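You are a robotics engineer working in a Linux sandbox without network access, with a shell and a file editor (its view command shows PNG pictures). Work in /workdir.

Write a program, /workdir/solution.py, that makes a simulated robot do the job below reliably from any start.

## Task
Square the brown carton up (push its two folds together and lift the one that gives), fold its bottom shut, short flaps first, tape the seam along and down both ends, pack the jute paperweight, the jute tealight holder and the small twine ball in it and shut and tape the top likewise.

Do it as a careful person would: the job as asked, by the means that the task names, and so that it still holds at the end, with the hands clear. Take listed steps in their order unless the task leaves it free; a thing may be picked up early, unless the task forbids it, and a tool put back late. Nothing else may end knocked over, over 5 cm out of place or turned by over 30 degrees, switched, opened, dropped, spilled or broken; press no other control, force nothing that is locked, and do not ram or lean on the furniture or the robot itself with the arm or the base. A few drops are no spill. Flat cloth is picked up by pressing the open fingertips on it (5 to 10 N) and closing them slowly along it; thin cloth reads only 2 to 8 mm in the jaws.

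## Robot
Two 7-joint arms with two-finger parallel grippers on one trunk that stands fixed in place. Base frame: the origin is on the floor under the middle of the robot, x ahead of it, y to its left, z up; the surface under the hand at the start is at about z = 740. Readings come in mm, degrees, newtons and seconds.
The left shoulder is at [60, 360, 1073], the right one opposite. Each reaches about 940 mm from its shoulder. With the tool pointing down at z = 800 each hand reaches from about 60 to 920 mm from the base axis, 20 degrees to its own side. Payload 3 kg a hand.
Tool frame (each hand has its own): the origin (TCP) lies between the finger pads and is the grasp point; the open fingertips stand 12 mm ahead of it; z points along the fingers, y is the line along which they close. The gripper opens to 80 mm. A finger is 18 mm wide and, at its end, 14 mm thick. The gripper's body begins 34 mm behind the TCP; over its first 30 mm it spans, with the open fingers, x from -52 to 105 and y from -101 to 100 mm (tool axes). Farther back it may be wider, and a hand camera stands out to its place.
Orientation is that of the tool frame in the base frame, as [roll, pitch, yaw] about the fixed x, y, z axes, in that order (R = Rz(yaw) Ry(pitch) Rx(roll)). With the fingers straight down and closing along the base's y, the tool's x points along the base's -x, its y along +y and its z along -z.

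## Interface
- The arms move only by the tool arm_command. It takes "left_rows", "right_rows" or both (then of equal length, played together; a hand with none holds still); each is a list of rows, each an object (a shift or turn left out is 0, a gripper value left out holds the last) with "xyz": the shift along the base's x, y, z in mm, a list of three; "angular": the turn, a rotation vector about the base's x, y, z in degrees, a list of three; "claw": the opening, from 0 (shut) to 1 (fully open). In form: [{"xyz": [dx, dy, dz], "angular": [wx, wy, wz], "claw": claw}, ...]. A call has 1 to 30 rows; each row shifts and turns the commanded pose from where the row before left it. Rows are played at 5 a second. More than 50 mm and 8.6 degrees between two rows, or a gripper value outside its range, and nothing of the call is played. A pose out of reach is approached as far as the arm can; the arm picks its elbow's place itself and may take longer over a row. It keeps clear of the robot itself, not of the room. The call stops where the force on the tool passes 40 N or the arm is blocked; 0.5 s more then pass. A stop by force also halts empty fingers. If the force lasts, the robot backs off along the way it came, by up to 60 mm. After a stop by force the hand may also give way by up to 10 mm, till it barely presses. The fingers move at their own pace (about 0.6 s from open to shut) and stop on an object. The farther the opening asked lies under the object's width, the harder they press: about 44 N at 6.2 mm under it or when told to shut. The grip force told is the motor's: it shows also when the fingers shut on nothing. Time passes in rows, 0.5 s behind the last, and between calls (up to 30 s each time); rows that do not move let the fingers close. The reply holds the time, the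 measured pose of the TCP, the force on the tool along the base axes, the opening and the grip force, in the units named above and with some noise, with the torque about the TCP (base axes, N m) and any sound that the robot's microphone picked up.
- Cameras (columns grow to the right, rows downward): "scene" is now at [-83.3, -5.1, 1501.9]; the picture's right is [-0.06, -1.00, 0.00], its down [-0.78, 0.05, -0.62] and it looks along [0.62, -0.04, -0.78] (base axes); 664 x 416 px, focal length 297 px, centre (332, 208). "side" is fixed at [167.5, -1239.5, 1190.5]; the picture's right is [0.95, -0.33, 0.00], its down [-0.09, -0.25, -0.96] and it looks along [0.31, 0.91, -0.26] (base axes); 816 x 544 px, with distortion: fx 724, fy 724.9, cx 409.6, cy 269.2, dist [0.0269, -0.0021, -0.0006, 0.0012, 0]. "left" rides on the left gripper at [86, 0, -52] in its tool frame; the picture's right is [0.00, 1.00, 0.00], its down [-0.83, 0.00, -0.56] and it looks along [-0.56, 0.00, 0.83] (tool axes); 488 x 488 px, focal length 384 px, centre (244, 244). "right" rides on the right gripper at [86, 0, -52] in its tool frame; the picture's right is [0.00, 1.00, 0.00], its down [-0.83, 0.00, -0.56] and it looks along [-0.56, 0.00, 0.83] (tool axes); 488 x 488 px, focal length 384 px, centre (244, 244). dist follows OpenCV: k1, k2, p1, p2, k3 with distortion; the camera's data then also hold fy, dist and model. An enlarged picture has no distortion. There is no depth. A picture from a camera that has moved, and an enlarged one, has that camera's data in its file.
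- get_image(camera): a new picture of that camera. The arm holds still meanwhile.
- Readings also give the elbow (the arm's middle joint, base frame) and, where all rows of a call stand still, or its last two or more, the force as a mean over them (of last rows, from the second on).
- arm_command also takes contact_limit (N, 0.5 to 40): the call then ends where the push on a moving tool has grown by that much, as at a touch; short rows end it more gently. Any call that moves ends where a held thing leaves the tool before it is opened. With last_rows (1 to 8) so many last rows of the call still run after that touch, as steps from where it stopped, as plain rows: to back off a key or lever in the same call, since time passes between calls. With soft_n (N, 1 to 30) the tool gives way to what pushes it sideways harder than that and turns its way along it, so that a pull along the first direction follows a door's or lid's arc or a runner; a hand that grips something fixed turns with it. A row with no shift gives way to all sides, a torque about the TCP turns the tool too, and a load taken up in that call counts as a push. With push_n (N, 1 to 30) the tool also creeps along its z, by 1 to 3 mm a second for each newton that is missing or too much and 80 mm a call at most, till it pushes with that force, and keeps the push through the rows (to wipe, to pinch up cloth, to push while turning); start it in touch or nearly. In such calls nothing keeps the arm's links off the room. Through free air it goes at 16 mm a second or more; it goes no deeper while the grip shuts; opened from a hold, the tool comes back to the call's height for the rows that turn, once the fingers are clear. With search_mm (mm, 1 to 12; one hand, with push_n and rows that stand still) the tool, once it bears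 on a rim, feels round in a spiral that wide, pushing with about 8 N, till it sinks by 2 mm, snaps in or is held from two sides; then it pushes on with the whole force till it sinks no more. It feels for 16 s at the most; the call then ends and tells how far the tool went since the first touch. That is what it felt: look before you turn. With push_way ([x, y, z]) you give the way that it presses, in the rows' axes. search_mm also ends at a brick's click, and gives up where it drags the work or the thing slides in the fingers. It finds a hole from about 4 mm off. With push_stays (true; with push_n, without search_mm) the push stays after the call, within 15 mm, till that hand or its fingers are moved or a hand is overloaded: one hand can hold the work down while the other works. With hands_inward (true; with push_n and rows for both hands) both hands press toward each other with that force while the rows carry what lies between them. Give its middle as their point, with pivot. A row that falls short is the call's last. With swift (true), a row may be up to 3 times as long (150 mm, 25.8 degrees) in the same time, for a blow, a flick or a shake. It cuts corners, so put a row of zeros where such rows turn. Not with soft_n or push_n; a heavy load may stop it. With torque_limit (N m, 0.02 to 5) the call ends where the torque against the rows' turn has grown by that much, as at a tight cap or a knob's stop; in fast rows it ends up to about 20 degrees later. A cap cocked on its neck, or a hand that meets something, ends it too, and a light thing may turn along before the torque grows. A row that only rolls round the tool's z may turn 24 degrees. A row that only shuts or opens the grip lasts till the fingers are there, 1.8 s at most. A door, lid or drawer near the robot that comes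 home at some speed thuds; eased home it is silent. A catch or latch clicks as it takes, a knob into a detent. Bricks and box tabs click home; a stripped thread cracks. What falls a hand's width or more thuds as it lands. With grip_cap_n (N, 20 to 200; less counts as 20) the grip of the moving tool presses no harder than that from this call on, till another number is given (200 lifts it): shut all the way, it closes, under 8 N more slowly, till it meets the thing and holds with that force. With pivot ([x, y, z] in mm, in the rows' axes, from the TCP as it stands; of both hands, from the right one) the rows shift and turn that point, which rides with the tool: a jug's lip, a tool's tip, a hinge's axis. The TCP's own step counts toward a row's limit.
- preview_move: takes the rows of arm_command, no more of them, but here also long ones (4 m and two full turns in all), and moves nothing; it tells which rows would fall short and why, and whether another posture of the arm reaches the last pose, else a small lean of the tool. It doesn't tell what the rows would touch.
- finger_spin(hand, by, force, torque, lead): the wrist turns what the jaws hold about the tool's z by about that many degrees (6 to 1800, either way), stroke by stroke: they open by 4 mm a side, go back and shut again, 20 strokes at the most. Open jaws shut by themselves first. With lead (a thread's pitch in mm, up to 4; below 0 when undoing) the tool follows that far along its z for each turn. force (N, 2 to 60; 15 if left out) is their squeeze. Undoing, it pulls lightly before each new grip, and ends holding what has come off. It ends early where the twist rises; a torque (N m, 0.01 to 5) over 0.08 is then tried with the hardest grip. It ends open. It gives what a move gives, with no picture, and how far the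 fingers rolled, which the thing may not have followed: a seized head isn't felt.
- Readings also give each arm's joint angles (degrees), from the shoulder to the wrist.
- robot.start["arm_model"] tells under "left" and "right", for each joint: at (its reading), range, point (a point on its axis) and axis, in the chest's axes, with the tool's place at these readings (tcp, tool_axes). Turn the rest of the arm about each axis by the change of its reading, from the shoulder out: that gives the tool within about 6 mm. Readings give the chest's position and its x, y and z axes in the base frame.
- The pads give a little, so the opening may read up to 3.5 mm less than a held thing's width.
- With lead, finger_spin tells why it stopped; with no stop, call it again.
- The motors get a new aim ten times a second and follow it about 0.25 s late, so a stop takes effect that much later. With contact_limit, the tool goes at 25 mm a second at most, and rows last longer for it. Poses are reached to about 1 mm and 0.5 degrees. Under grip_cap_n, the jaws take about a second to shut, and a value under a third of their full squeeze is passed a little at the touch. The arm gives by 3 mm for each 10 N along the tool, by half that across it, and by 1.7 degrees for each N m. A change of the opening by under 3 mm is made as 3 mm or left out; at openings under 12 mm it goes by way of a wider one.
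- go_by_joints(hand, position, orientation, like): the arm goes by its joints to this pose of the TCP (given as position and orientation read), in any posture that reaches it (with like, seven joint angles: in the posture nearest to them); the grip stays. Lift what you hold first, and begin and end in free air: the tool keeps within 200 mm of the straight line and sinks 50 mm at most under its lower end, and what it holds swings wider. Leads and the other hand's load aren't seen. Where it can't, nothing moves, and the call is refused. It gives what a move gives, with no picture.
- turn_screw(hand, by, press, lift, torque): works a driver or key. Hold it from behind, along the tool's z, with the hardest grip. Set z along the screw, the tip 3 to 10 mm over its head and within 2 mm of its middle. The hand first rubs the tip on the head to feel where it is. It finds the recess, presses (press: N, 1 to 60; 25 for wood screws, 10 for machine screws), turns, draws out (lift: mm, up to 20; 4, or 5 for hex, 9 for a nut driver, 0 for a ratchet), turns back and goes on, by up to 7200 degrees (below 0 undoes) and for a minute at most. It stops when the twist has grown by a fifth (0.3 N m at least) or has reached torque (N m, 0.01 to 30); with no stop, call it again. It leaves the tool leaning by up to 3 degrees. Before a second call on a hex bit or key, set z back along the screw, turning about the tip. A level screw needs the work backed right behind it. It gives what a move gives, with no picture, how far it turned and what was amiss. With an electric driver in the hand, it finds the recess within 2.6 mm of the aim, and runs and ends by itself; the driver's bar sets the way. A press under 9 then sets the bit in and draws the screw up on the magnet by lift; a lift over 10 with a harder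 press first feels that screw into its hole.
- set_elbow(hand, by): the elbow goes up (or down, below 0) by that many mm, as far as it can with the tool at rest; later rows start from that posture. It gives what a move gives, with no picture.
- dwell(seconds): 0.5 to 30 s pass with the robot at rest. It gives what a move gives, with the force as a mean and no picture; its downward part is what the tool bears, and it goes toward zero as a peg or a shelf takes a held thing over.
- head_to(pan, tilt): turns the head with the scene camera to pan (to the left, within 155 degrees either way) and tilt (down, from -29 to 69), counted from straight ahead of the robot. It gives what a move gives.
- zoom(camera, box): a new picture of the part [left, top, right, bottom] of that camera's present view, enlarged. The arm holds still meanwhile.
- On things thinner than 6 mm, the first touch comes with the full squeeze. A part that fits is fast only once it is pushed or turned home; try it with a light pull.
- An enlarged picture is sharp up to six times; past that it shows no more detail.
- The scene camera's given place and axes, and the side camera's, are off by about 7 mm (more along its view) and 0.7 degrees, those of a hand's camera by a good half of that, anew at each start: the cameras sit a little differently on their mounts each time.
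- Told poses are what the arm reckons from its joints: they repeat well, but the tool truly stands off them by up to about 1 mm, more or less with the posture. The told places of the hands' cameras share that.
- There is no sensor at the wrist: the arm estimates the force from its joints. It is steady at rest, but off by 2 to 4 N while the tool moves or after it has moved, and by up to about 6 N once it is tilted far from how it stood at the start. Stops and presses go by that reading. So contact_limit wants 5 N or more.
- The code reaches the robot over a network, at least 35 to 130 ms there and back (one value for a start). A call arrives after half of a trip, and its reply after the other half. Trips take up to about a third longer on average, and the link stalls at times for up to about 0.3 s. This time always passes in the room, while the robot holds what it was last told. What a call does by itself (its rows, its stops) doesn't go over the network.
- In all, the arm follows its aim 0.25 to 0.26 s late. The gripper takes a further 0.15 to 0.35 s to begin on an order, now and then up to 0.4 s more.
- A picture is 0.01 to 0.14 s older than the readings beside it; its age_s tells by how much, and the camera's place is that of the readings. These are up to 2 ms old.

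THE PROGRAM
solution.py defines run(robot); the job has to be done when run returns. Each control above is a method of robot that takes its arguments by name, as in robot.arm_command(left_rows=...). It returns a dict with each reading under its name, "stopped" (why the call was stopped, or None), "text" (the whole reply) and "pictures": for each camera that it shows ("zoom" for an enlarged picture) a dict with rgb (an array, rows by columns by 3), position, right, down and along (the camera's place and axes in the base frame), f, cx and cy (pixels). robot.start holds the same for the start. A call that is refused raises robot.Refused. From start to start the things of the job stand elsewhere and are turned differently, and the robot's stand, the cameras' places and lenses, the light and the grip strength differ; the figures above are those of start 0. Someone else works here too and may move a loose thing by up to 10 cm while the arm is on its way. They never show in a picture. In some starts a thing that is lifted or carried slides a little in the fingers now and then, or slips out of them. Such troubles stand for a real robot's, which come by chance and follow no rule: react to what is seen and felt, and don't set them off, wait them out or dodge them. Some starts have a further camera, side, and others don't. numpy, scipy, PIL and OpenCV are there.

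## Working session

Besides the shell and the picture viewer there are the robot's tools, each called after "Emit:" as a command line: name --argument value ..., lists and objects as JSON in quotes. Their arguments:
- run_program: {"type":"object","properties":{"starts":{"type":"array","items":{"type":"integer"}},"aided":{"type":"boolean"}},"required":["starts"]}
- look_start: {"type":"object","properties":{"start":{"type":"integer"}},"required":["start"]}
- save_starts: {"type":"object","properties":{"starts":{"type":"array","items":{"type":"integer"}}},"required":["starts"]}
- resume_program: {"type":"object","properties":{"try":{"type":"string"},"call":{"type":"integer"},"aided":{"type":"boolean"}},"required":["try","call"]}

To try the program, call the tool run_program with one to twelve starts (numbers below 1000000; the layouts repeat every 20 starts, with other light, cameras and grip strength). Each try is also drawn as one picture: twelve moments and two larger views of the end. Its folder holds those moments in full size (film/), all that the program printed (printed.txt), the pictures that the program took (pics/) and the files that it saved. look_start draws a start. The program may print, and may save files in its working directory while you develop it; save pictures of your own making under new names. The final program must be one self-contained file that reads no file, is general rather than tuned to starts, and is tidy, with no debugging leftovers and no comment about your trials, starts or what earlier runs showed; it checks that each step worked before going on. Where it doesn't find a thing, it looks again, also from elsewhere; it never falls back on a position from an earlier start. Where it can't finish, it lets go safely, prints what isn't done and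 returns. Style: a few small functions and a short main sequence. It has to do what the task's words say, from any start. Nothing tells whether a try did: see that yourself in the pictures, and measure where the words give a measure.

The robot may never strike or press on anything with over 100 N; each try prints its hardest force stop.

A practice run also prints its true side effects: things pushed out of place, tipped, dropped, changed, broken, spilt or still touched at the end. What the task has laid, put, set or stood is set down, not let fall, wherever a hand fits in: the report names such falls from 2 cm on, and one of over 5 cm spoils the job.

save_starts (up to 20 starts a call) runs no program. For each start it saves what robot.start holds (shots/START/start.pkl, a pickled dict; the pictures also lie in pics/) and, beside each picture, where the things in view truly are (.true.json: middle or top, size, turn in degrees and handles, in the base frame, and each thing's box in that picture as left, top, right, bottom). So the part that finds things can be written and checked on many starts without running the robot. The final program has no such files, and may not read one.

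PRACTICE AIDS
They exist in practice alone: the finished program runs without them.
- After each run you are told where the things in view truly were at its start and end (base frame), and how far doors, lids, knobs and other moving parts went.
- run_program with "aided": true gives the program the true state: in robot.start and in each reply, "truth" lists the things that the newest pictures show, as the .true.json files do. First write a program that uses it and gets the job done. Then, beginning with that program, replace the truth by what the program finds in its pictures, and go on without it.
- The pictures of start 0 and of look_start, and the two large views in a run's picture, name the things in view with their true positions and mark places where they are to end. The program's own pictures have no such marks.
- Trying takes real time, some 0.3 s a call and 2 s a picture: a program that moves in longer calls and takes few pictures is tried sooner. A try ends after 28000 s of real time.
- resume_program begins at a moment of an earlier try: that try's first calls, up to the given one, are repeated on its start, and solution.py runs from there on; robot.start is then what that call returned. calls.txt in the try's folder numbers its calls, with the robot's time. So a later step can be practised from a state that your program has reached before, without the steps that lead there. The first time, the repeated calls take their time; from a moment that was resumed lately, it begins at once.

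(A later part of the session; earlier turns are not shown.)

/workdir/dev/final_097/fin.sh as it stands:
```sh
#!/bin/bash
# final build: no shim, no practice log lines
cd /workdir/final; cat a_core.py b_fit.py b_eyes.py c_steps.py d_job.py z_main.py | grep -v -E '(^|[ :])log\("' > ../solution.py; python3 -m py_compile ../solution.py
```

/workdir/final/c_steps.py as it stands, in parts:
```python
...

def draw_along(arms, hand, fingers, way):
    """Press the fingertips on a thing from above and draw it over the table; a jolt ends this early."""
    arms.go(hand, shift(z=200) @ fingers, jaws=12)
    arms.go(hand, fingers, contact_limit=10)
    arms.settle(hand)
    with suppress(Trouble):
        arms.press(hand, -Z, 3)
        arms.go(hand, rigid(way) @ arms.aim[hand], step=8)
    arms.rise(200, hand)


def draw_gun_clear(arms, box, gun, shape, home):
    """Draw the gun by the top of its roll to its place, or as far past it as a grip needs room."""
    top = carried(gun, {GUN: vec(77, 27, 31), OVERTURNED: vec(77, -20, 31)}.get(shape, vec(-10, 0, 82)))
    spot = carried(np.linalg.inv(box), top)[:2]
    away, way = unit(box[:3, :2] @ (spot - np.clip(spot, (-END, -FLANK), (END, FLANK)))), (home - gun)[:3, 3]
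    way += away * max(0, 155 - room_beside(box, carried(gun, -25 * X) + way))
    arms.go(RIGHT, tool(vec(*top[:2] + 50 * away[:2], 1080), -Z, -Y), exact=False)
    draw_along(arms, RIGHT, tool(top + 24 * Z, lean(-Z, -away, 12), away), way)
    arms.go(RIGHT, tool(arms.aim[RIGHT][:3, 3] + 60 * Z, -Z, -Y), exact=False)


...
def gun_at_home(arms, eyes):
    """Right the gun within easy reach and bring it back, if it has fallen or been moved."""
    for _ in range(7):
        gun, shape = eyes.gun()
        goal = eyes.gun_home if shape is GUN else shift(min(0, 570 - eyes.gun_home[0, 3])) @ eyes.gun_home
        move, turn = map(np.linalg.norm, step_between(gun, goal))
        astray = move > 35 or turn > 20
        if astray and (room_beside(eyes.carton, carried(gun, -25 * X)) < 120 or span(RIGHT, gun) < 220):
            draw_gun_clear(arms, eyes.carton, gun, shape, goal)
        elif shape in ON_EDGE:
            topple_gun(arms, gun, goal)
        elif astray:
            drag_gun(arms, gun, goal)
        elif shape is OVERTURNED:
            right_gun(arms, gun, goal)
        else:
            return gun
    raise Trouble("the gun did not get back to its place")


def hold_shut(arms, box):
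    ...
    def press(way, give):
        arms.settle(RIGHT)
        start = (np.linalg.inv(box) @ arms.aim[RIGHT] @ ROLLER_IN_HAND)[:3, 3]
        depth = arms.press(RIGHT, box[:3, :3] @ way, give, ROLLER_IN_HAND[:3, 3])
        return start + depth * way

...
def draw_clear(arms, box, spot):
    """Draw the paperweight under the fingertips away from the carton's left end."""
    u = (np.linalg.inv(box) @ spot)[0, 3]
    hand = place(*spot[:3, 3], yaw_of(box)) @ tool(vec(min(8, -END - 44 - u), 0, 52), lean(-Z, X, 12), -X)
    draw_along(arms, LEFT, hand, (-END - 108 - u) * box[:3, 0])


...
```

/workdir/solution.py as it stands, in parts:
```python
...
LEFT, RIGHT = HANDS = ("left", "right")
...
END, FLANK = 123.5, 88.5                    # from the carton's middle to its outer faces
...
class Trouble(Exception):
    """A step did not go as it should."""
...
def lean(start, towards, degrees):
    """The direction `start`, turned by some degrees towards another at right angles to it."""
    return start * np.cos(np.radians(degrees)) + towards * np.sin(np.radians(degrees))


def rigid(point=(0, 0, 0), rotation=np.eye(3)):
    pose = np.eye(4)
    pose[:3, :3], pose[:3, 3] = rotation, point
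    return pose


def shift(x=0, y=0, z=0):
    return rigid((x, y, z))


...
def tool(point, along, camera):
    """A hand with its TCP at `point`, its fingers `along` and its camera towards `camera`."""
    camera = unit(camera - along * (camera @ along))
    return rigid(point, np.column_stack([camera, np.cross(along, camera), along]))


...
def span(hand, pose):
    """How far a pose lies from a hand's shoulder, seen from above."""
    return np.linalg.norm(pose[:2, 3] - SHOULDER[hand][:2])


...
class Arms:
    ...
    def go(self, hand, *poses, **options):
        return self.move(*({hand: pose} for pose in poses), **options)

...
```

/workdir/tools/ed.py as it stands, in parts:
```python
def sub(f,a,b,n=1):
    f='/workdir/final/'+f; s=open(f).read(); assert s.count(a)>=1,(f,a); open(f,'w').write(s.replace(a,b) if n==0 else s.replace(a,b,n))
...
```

Emit:
run_program --starts '[181,187,192]' --aided true

```text
start 181: the program crashed; ended at 745 s after 544 calls; force stops 7, the hardest at 40 N; side effects: none; picture: runs/111_start181/film.png
truly, at the start (base frame, mm): jute paperweight middle [431.0, 269.0, 765.0], turned -32.0 degrees; brown carton inside top [375.0, -90.0, 828.0], turned -90.0 degrees; jute tealight holder middle [378.0, 184.0, 769.0], turned -32.0 degrees; small twine ball middle [484.0, 354.0, 770.0], turned -32.0 degrees; carton leaflet middle [715.0, -145.0, 873.0], turned -90.0 degrees; brown carton front top flap middle [514.0, -90.0, 742.0], turned to 0.0 degrees (shut 90.0, open 0.0); brown carton left top flap middle [510.0, -55.0, 749.0], turned to 0.0 degrees (shut 90.0, open 0.0); brown carton back top flap middle [514.0, -260.0, 752.0], turned to 0.0 degrees (shut 90.0, open 0.0); brown carton left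 wall middle [420.0, -55.0, 749.0], turned to 2.0 degrees (shut 90.0, open 0.0); brown carton right top flap middle [510.0, -295.0, 745.0], turned to -0.0 degrees (shut 90.0, open 0.0); brown carton back wall middle [420.0, -260.0, 752.0], turned to 178.0 degrees (shut 90.0, open 0.0); brown carton right wall middle [420.0, -295.0, 745.0], turned to 2.0 degrees (shut 90.0, open 0.0); brown carton left bottom flap middle [330.0, -55.0, 749.0], turned to 0.0 degrees (shut 90.0, open 0.0); brown carton front bottom flap middle [326.0, -90.0, 742.0], turned to 0.0 degrees (shut 90.0, open 0.0); brown carton back bottom flap middle [326.0, -260.0, 752.0], turned to 0.0 degrees (shut 90.0, open 0.0); project board middle [431.0, 269.0, 744.0], turned -32.0 degrees
truly, at the end (base frame, mm): jute paperweight middle [431.0, 269.0, 765.0], turned -32.0 degrees; brown carton inside top [355.0, -74.0, 828.0], turned -80.0 degrees; jute tealight holder middle [378.0, 184.0, 769.0], turned -32.0 degrees; small twine ball middle [484.0, 354.0, 770.0], turned -32.0 degrees; red tape gun middle [473.0, -536.0, 767.0], turned 70.0 degrees; brown carton right wall middle [435.0, -268.0, 745.0], turned to 2.0 degrees (shut 90.0, open 0.0); brown carton right top flap middle [523.0, -252.0, 745.0], turned to -0.0 degrees (shut 90.0, open 0.0); brown carton right bottom flap middle [346.0, -284.0, 745.0], turned to -0.0 degrees (shut 90.0, open 0.0); brown carton back wall middle [428.0, -233.0, 752.0], turned to 178.0 degrees (shut 90.0, open 0.0); brown carton back top flap middle [521.0, -217.0, 752.0], turned to 0.0 degrees (shut 90.0, open 0.0); brown carton back bottom flap middle [336.0, -250.0, 752.0], turned to 0.0 degrees (shut 90.0, open 0.0); carton leaflet middle [715.0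, -145.0, 873.0], turned -90.0 degrees; lining kit tray middle [560.0, 758.0, 758.0], turned -90.0 degrees
truly, parts that move: brown carton front top flap turns from 90 (shut) to 0 (open) degrees: 0 at the start, 0 to 0 on the way, 0 at the end; brown carton left top flap turns from 90 (shut) to 0 (open) degrees: 0 at the start, 0 to 0 on the way, 0 at the end; brown carton back top flap turns from 90 (shut) to 0 (open) degrees: 0 at the start, 0 to 0 on the way, 0 at the end; brown carton left wall turns from 90 (shut) to 0 (open) degrees: 2 at the start, 2 to 2 on the way, 2 at the end; brown carton right top flap turns from 90 (shut) to 0 (open) degrees: -0 at the start, -0 to -0 on the way, -0 at the end; brown carton back wall turns from 90 (shut) to 0 (open) degrees: 178 at the start, 178 to 178 on the way, 178 at the end; brown carton right wall turns from 90 (shut) to 0 (open) degrees: 2 at the start, 2 to 2 on the way, 2 at the end; brown carton left bottom flap turns from 90 (shut) to 0 (open) degrees: 0 at the start, 0 to 0 on the way, 0 at the end
Traceback (most recent call last):
  File "solution.py", line 1288, in run
    raise SystemError('end of the experiment')
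SystemError: end of the experiment

start 187: the program crashed; ended at 748 s after 567 calls; force stops 4, the hardest at 40 N; side effects: none; picture: runs/111_start187/film.png
truly, at the start (base frame, mm): brown carton middle [470.0, -140.0, 742.0], turned -90.0 degrees; jute paperweight middle [566.0, 148.0, 765.0], turned 98.0 degrees; brown carton inside top [425.0, -140.0, 828.0], turned -90.0 degrees; jute tealight holder middle [665.0, 162.0, 769.0], turned 98.0 degrees; small twine ball middle [467.0, 134.0, 770.0], turned 98.0 degrees; carton leaflet middle [765.0, -195.0, 873.0], turned -90.0 degrees; brown carton back top flap middle [564.0, -310.0, 752.0], turned to 0.0 degrees (shut 90.0, open 0.0); project board middle [566.0, 148.0, 744.0], turned 98.0 degrees; brown carton back wall middle [470.0, -310.0, 752.0], turned to 178.0 degrees (shut 90.0, open 0.0); brown carton front top flap middle [564.0, -140.0, 742.0], turned to 0.0 degrees (shut 90.0, open 0.0); brown carton left top flap middle [560.0, -105.0, 749.0], turned to 0.0 degrees (shut 90.0, open 0.0); brown carton left wall middle [470.0, -105.0, 749.0], turned to 2.0 degrees (shut 90.0, open 0.0); brown carton back bottom flap middle [376.0, -310.0, 752.0], turned to 0.0 degrees (shut 90.0, open 0.0); red tape gun middle [500.0, -530.0, 769.0], turned 0.0 degrees; brown carton front bottom flap middle [376.0, -140.0, 742.0], turned to 0.0 degrees (shut 90.0, open 0.0); brown carton left bottom flap middle [380.0, -105.0, 749.0], turned to 0.0 degrees (shut 90.0, open 0.0)
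truly, at the end (base frame, mm): brown carton middle [456.0, -131.0, 742.0], turned -83.0 degrees; jute paperweight middle [566.0, 148.0, 765.0], turned 98.0 degrees; brown carton inside top [412.0, -136.0, 828.0], turned -83.0 degrees; jute tealight holder middle [665.0, 162.0, 769.0], turned 98.0 degrees; small twine ball middle [467.0, 134.0, 770.0], turned 98.0 degrees; red tape gun middle [524.0, -583.0, 767.0], turned 75.0 degrees; brown carton right wall middle [481.0, -335.0, 745.0], turned to 2.0 degrees (shut 90.0, open 0.0); brown carton right top flap middle [570.0, -324.0, 745.0], turned to -0.0 degrees (shut 90.0, open 0.0); brown carton back wall middle [477.0, -300.0, 752.0], turned to 178.0 degrees (shut 90.0, open 0.0); brown carton right bottom flap middle [392.0, -345.0, 745.0], turned to -0.0 degrees (shut 90.0, open 0.0); brown carton back top flap middle [570.0, -288.0, 752.0], turned to 0.0 degrees (shut 90.0, open 0.0); brown carton back bottom flap middle [384.0, -311.0, 752.0], turned to 0.0 degrees (shut 90.0, open 0.0); carton leaflet middle [765.0, -195.0, 873.0], turned -90.0 degrees; brown carton front top flap middle [549.0, -120.0, 742.0], turned to 0.0 degrees (shut 90.0, open 0.0); lining kit tray middle [610.0, 708.0, 758.0], turned -90.0 degrees; brown carton front bottom flap middle [363.0, -142.0, 742.0], turned to 0.0 degrees (shut 90.0, open 0.0)
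truly, parts that move: brown carton back top flap turns from 90 (shut) to 0 (open) degrees: 0 at the start, 0 to 0 on the way, 0 at the end; brown carton back wall turns from 90 (shut) to 0 (open) degrees: 178 at the start, 178 to 178 on the way, 178 at the end; brown carton front top flap turns from 90 (shut) to 0 (open) degrees: 0 at the start, 0 to 0 on the way, 0 at the end; brown carton left top flap turns from 90 (shut) to 0 (open) degrees: 0 at the start, 0 to 0 on the way, 0 at the end; brown carton left wall turns from 90 (shut) to 0 (open) degrees: 2 at the start, 2 to 2 on the way, 2 at the end; brown carton back bottom flap turns from 90 (shut) to 0 (open) degrees: 0 at the start, 0 to 0 on the way, 0 at the end; brown carton front bottom flap turns from 90 (shut) to 0 (open) degrees: 0 at the start, 0 to 0 on the way, 0 at the end; brown carton left bottom flap turns from 90 (shut) to 0 (open) degrees: 0 at the start, 0 to 0 on the way, 0 at the end
Traceback (most recent call last):
  File "solution.py", line 1288, in run
    raise SystemError('end of the experiment')
SystemError: end of the experiment

start 192: the program crashed; ended at 817 s after 587 calls; force stops 8, the hardest at 40 N; side effects: none; picture: runs/111_start192/film.png
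truly, at the start (base frame, mm): brown carton middle [420.0, -140.0, 742.0], turned -90.0 degrees; jute paperweight middle [551.0, 145.0, 765.0], turned -92.0 degrees; brown carton inside top [375.0, -140.0, 828.0], turned -90.0 degrees; jute tealight holder middle [451.0, 148.0, 769.0], turned -92.0 degrees; small twine ball middle [651.0, 142.0, 770.0], turned -92.0 degrees; project board middle [551.0, 145.0, 744.0], turned -92.0 degrees; carton leaflet middle [715.0, -195.0, 873.0], turned -90.0 degrees; brown carton back top flap middle [514.0, -310.0, 752.0], turned to 0.0 degrees (shut 90.0, open 0.0); brown carton right top flap middle [510.0, -345.0, 745.0], turned to -0.0 degrees (shut 90.0, open 0.0); brown carton left top flap middle [510.0, -105.0, 749.0], turned to 0.0 degrees (shut 90.0, open 0.0); brown carton front top flap middle [514.0, -140.0, 742.0], turned to 0.0 degrees (shut 90.0, open 0.0); brown carton left wall middle [420.0, -105.0, 749.0], turned to 2.0 degrees (shut 90.0, open 0.0); brown carton back wall middle [420.0, -310.0, 752.0], turned to 178.0 degrees (shut 90.0, open 0.0); brown carton right wall middle [420.0, -345.0, 745.0], turned to 2.0 degrees (shut 90.0, open 0.0); brown carton left bottom flap middle [330.0, -105.0, 749.0], turned to 0.0 degrees (shut 90.0, open 0.0); red tape gun middle [450.0, -530.0, 769.0], turned 0.0 degrees
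truly, at the end (base frame, mm): brown carton middle [414.0, -134.0, 742.0], turned -87.0 degrees; jute paperweight middle [551.0, 145.0, 765.0], turned -92.0 degrees; brown carton inside top [369.0, -136.0, 828.0], turned -87.0 degrees; jute tealight holder middle [451.0, 148.0, 769.0], turned -92.0 degrees; small twine ball middle [651.0, 142.0, 770.0], turned -92.0 degrees; red tape gun middle [463.0, -575.0, 767.0], turned 57.0 degrees; brown carton right top flap middle [515.0, -333.0, 745.0], turned to -0.0 degrees (shut 90.0, open 0.0); brown carton right wall middle [425.0, -338.0, 745.0], turned to 2.0 degrees (shut 90.0, open 0.0); brown carton back wall middle [423.0, -303.0, 752.0], turned to 178.0 degrees (shut 90.0, open 0.0); brown carton back top flap middle [517.0, -298.0, 752.0], turned to 0.0 degrees (shut 90.0, open 0.0); brown carton right bottom flap middle [336.0, -343.0, 745.0], turned to -0.0 degrees (shut 90.0, open 0.0); brown carton back bottom flap middle [330.0, -309.0, 752.0], turned to 0.0 degrees (shut 90.0, open 0.0); lining kit tray middle [560.0, 708.0, 758.0], turned -90.0 degrees; carton leaflet middle [715.0, -195.0, 873.0], turned -90.0 degrees; brown carton front top flap middle [507.0, -128.0, 742.0], turned to 0.0 degrees (shut 90.0, open 0.0)
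truly, parts that move: brown carton back top flap turns from 90 (shut) to 0 (open) degrees: 0 at the start, 0 to 0 on the way, 0 at the end; brown carton right top flap turns from 90 (shut) to 0 (open) degrees: -0 at the start, -0 to -0 on the way, -0 at the end; brown carton left top flap turns from 90 (shut) to 0 (open) degrees: 0 at the start, 0 to 0 on the way, 0 at the end; brown carton front top flap turns from 90 (shut) to 0 (open) degrees: 0 at the start, 0 to 0 on the way, 0 at the end; brown carton left wall turns from 90 (shut) to 0 (open) degrees: 2 at the start, 2 to 2 on the way, 2 at the end; brown carton back wall turns from 90 (shut) to 0 (open) degrees: 178 at the start, 178 to 178 on the way, 178 at the end; brown carton right wall turns from 90 (shut) to 0 (open) degrees: 2 at the start, 2 to 2 on the way, 2 at the end; brown carton left bottom flap turns from 90 (shut) to 0 (open) degrees: 0 at the start, 0 to 0 on the way, 0 at the end
Traceback (most recent call last):
  File "solution.py", line 1288, in run
    raise SystemError('end of the experiment')
SystemError: end of the experiment
```

```bash
cd /workdir && cp dev/final_104/solution.py solution.py; grep -h "^VAR" runs/111_*/log.txt | sed 's/ok.*follow \(.\..\).*/ok \1/; s/STOP.*limit at \([0-9]*\).*/STOP \1/' | sort | uniq -c
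```

```text
      2 VAR (12, 20, 2) over STOP 40
      4 VAR (12, 20, 2) over ok 0.0
      2 VAR (12, 20, 2) over ok 0.1
      1 VAR (12, 20, 2) over ok 0.2
      2 VAR (12, 20, 2) over ok 0.3
      5 VAR (12, 20, 2) over ok 0.4
      3 VAR (12, 20, 2) over ok 0.5
      4 VAR (12, 20, 2) over ok 0.6
      5 VAR (12, 20, 2) over ok 0.7
      2 VAR (12, 20, 2) over ok 0.8
      1 VAR (12, 20, 2) over ok 0.9
      1 VAR (12, 20, 2) over ok follow -0.00 45
      1 VAR (12, 20, 2) over ok follow -0.00 70
      1 VAR (12, 20, 2) up STOP 40
      4 VAR (12, 20, 2) up ok 0.0
      1 VAR (12, 20, 2) up ok 0.1
      1 VAR (12, 20, 2) up ok 0.2
      2 VAR (12, 20, 2) up ok 0.3
      1 VAR (12, 20, 2) up ok 0.5
      1 VAR (12, 20, 2) up ok 0.6
      2 VAR (12, 20, 2) up ok 0.7
      3 VAR (12, 20, 2) up ok 0.8
     16 VAR (12, 20, 2) up ok 0.9
      1 VAR (12, 20, 2) up ok 1.0
      6 VAR (12, 20, 2.4) over STOP 40
      2 VAR (12, 20, 2.4) over ok 0.2
      2 VAR (12, 20, 2.4) over ok 0.3
      4 VAR (12, 20, 2.4) over ok 0.4
      4 VAR (12, 20, 2.4) over ok 0.5
      5 VAR (12, 20, 2.4) over ok 0.6
      1 VAR (12, 20, 2.4) over ok 0.8
      9 VAR (12, 20, 2.4) over ok 0.9
      3 VAR (12, 20, 2.4) up STOP 40
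      2 VAR (12, 20, 2.4) up ok 0.0
      1 VAR (12, 20, 2.4) up ok 0.4
      1 VAR (12, 20, 2.4) up ok 0.5
      1 VAR (12, 20, 2.4) up ok 0.6
      1 VAR (12, 20, 2.4) up ok 0.7
      5 VAR (12, 20, 2.4) up ok 0.8
     19 VAR (12, 20, 2.4) up ok 0.9
      3 VAR (5, 20, 2) over STOP 40
      2 VAR (5, 20, 2) over ok 0.0
      3 VAR (5, 20, 2) over ok 0.1
      1 VAR (5, 20, 2) over ok 0.2
      1 VAR (5, 20, 2) over ok 0.3
      4 VAR (5, 20, 2) over ok 0.4
      3 VAR (5, 20, 2) over ok 0.5
      3 VAR (5, 20, 2) over ok 0.7
      4 VAR (5, 20, 2) over ok 0.8
      7 VAR (5, 20, 2) over ok 0.9
      2 VAR (5, 20, 2) over ok 1.0
      4 VAR (5, 20, 2) up STOP 40
      1 VAR (5, 20, 2) up ok 0.0
      1 VAR (5, 20, 2) up ok 0.2
      1 VAR (5, 20, 2) up ok 0.4
      1 VAR (5, 20, 2) up ok 0.5
      1 VAR (5, 20, 2) up ok 0.6
      1 VAR (5, 20, 2) up ok 0.7
      5 VAR (5, 20, 2) up ok 0.8
     17 VAR (5, 20, 2) up ok 0.9
      1 VAR (5, 20, 2) up ok 1.0
```

```bash
cd /workdir && python3 - <<'P'
exec(open('tools/ed.py').read())
sub('c_steps.py','def draw_along(arms, hand, fingers, way):','def draw_along(arms, hand, fingers, way, give):')
sub('c_steps.py','shift(z=200) @ fingers, jaws=12)','shift(z=200) @ fingers, jaws=20)')
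sub('c_steps.py','''        arms.press(hand, -Z, 3)
        arms.go(hand, rigid(way)''','''        arms.press(hand, -Z, give)
        arms.go(hand, rigid(way)''')
sub('c_steps.py','tool(top + 24 * Z, lean(-Z, -away, 12), away), way)','tool(top + 20 * Z, lean(-Z, -away, 12), away), way, give=2.5)')
sub('c_steps.py','(-END - 108 - u) * box[:3, 0])','(-END - 108 - u) * box[:3, 0], give=3)')
sub('c_steps.py','span(RIGHT, gun) < 220','span(RIGHT, gun) < 290')
sub('c_steps.py','''        else:
            return gun
    raise Trouble("the gun did not''','''        else:
            return
    raise Trouble("the gun did not''')
P
grep -n "gun_at_home" final/c_steps.py final/d_job.py; sed -n '/^def draw_along/,/^def drag_gun/p' final/c_steps.py; final/fin.sh; wc -l solution.py; grep -n -i -E "log\(|truth|practice|debug|pickle|open\(" solution.py; python3 -m pyflakes solution.py 2>&1 | head; awk 'length>120' solution.py | wc -l; mkdir -p dev/final_112 && cp final/{a_core,b_fit,b_eyes,c_steps,d_job,z_main}.py solution.py dev/final_112/
```

```text
final/c_steps.py:355:def gun_at_home(arms, eyes):
final/c_steps.py:465:    gun_at_home(arms, eyes)                                     # fetching a fallen gun may nudge the carton
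final/d_job.py:7:         ("fold its bottom shut", shut), ("tape its bottom", tape), ("put the gun back", gun_at_home),
final/d_job.py:14:         ("fold the top shut", shut), ("tape the top", tape), ("put the gun back", gun_at_home)]
def draw_along(arms, hand, fingers, way, give):
    """Press the fingertips on a thing from above and draw it over the table; a jolt ends this early."""
    arms.go(hand, shift(z=200) @ fingers, jaws=20)
    arms.go(hand, fingers, contact_limit=10)
    arms.settle(hand)
    with suppress(Trouble):
        arms.press(hand, -Z, give)
        arms.go(hand, rigid(way) @ arms.aim[hand], step=8)
    arms.rise(200, hand)


def draw_gun_clear(arms, box, gun, shape, home):
    """Draw the gun by the top of its roll to its place, or as far past it as a grip needs room."""
    top = carried(gun, {GUN: vec(77, 27, 31), OVERTURNED: vec(77, -20, 31)}.get(shape, vec(-10, 0, 82)))
    spot = carried(np.linalg.inv(box), top)[:2]
    away, way = unit(box[:3, :2] @ (spot - np.clip(spot, (-END, -FLANK), (END, FLANK)))), (home - gun)[:3, 3]
    way += away * max(0, 155 - room_beside(box, carried(gun, -25 * X) + way))
    arms.go(RIGHT, tool(vec(*top[:2] + 50 * away[:2], 1080), -Z, -Y), exact=False)
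    draw_along(arms, RIGHT, tool(top + 20 * Z, lean(-Z, -away, 12), away), way, give=2.5)
    arms.go(RIGHT, tool(arms.aim[RIGHT][:3, 3] + 60 * Z, -Z, -Y), exact=False)


def drag_gun(arms, gun, home):
1187 solution.py
288:        return cv2.GaussianBlur(tint(np.log(self.rgb + 6)), (0, 0), blur)
593:def crack_open(arms, flat):
633:    crack_open(arms, flat)
python3.13: No module named pyflakes
0
```

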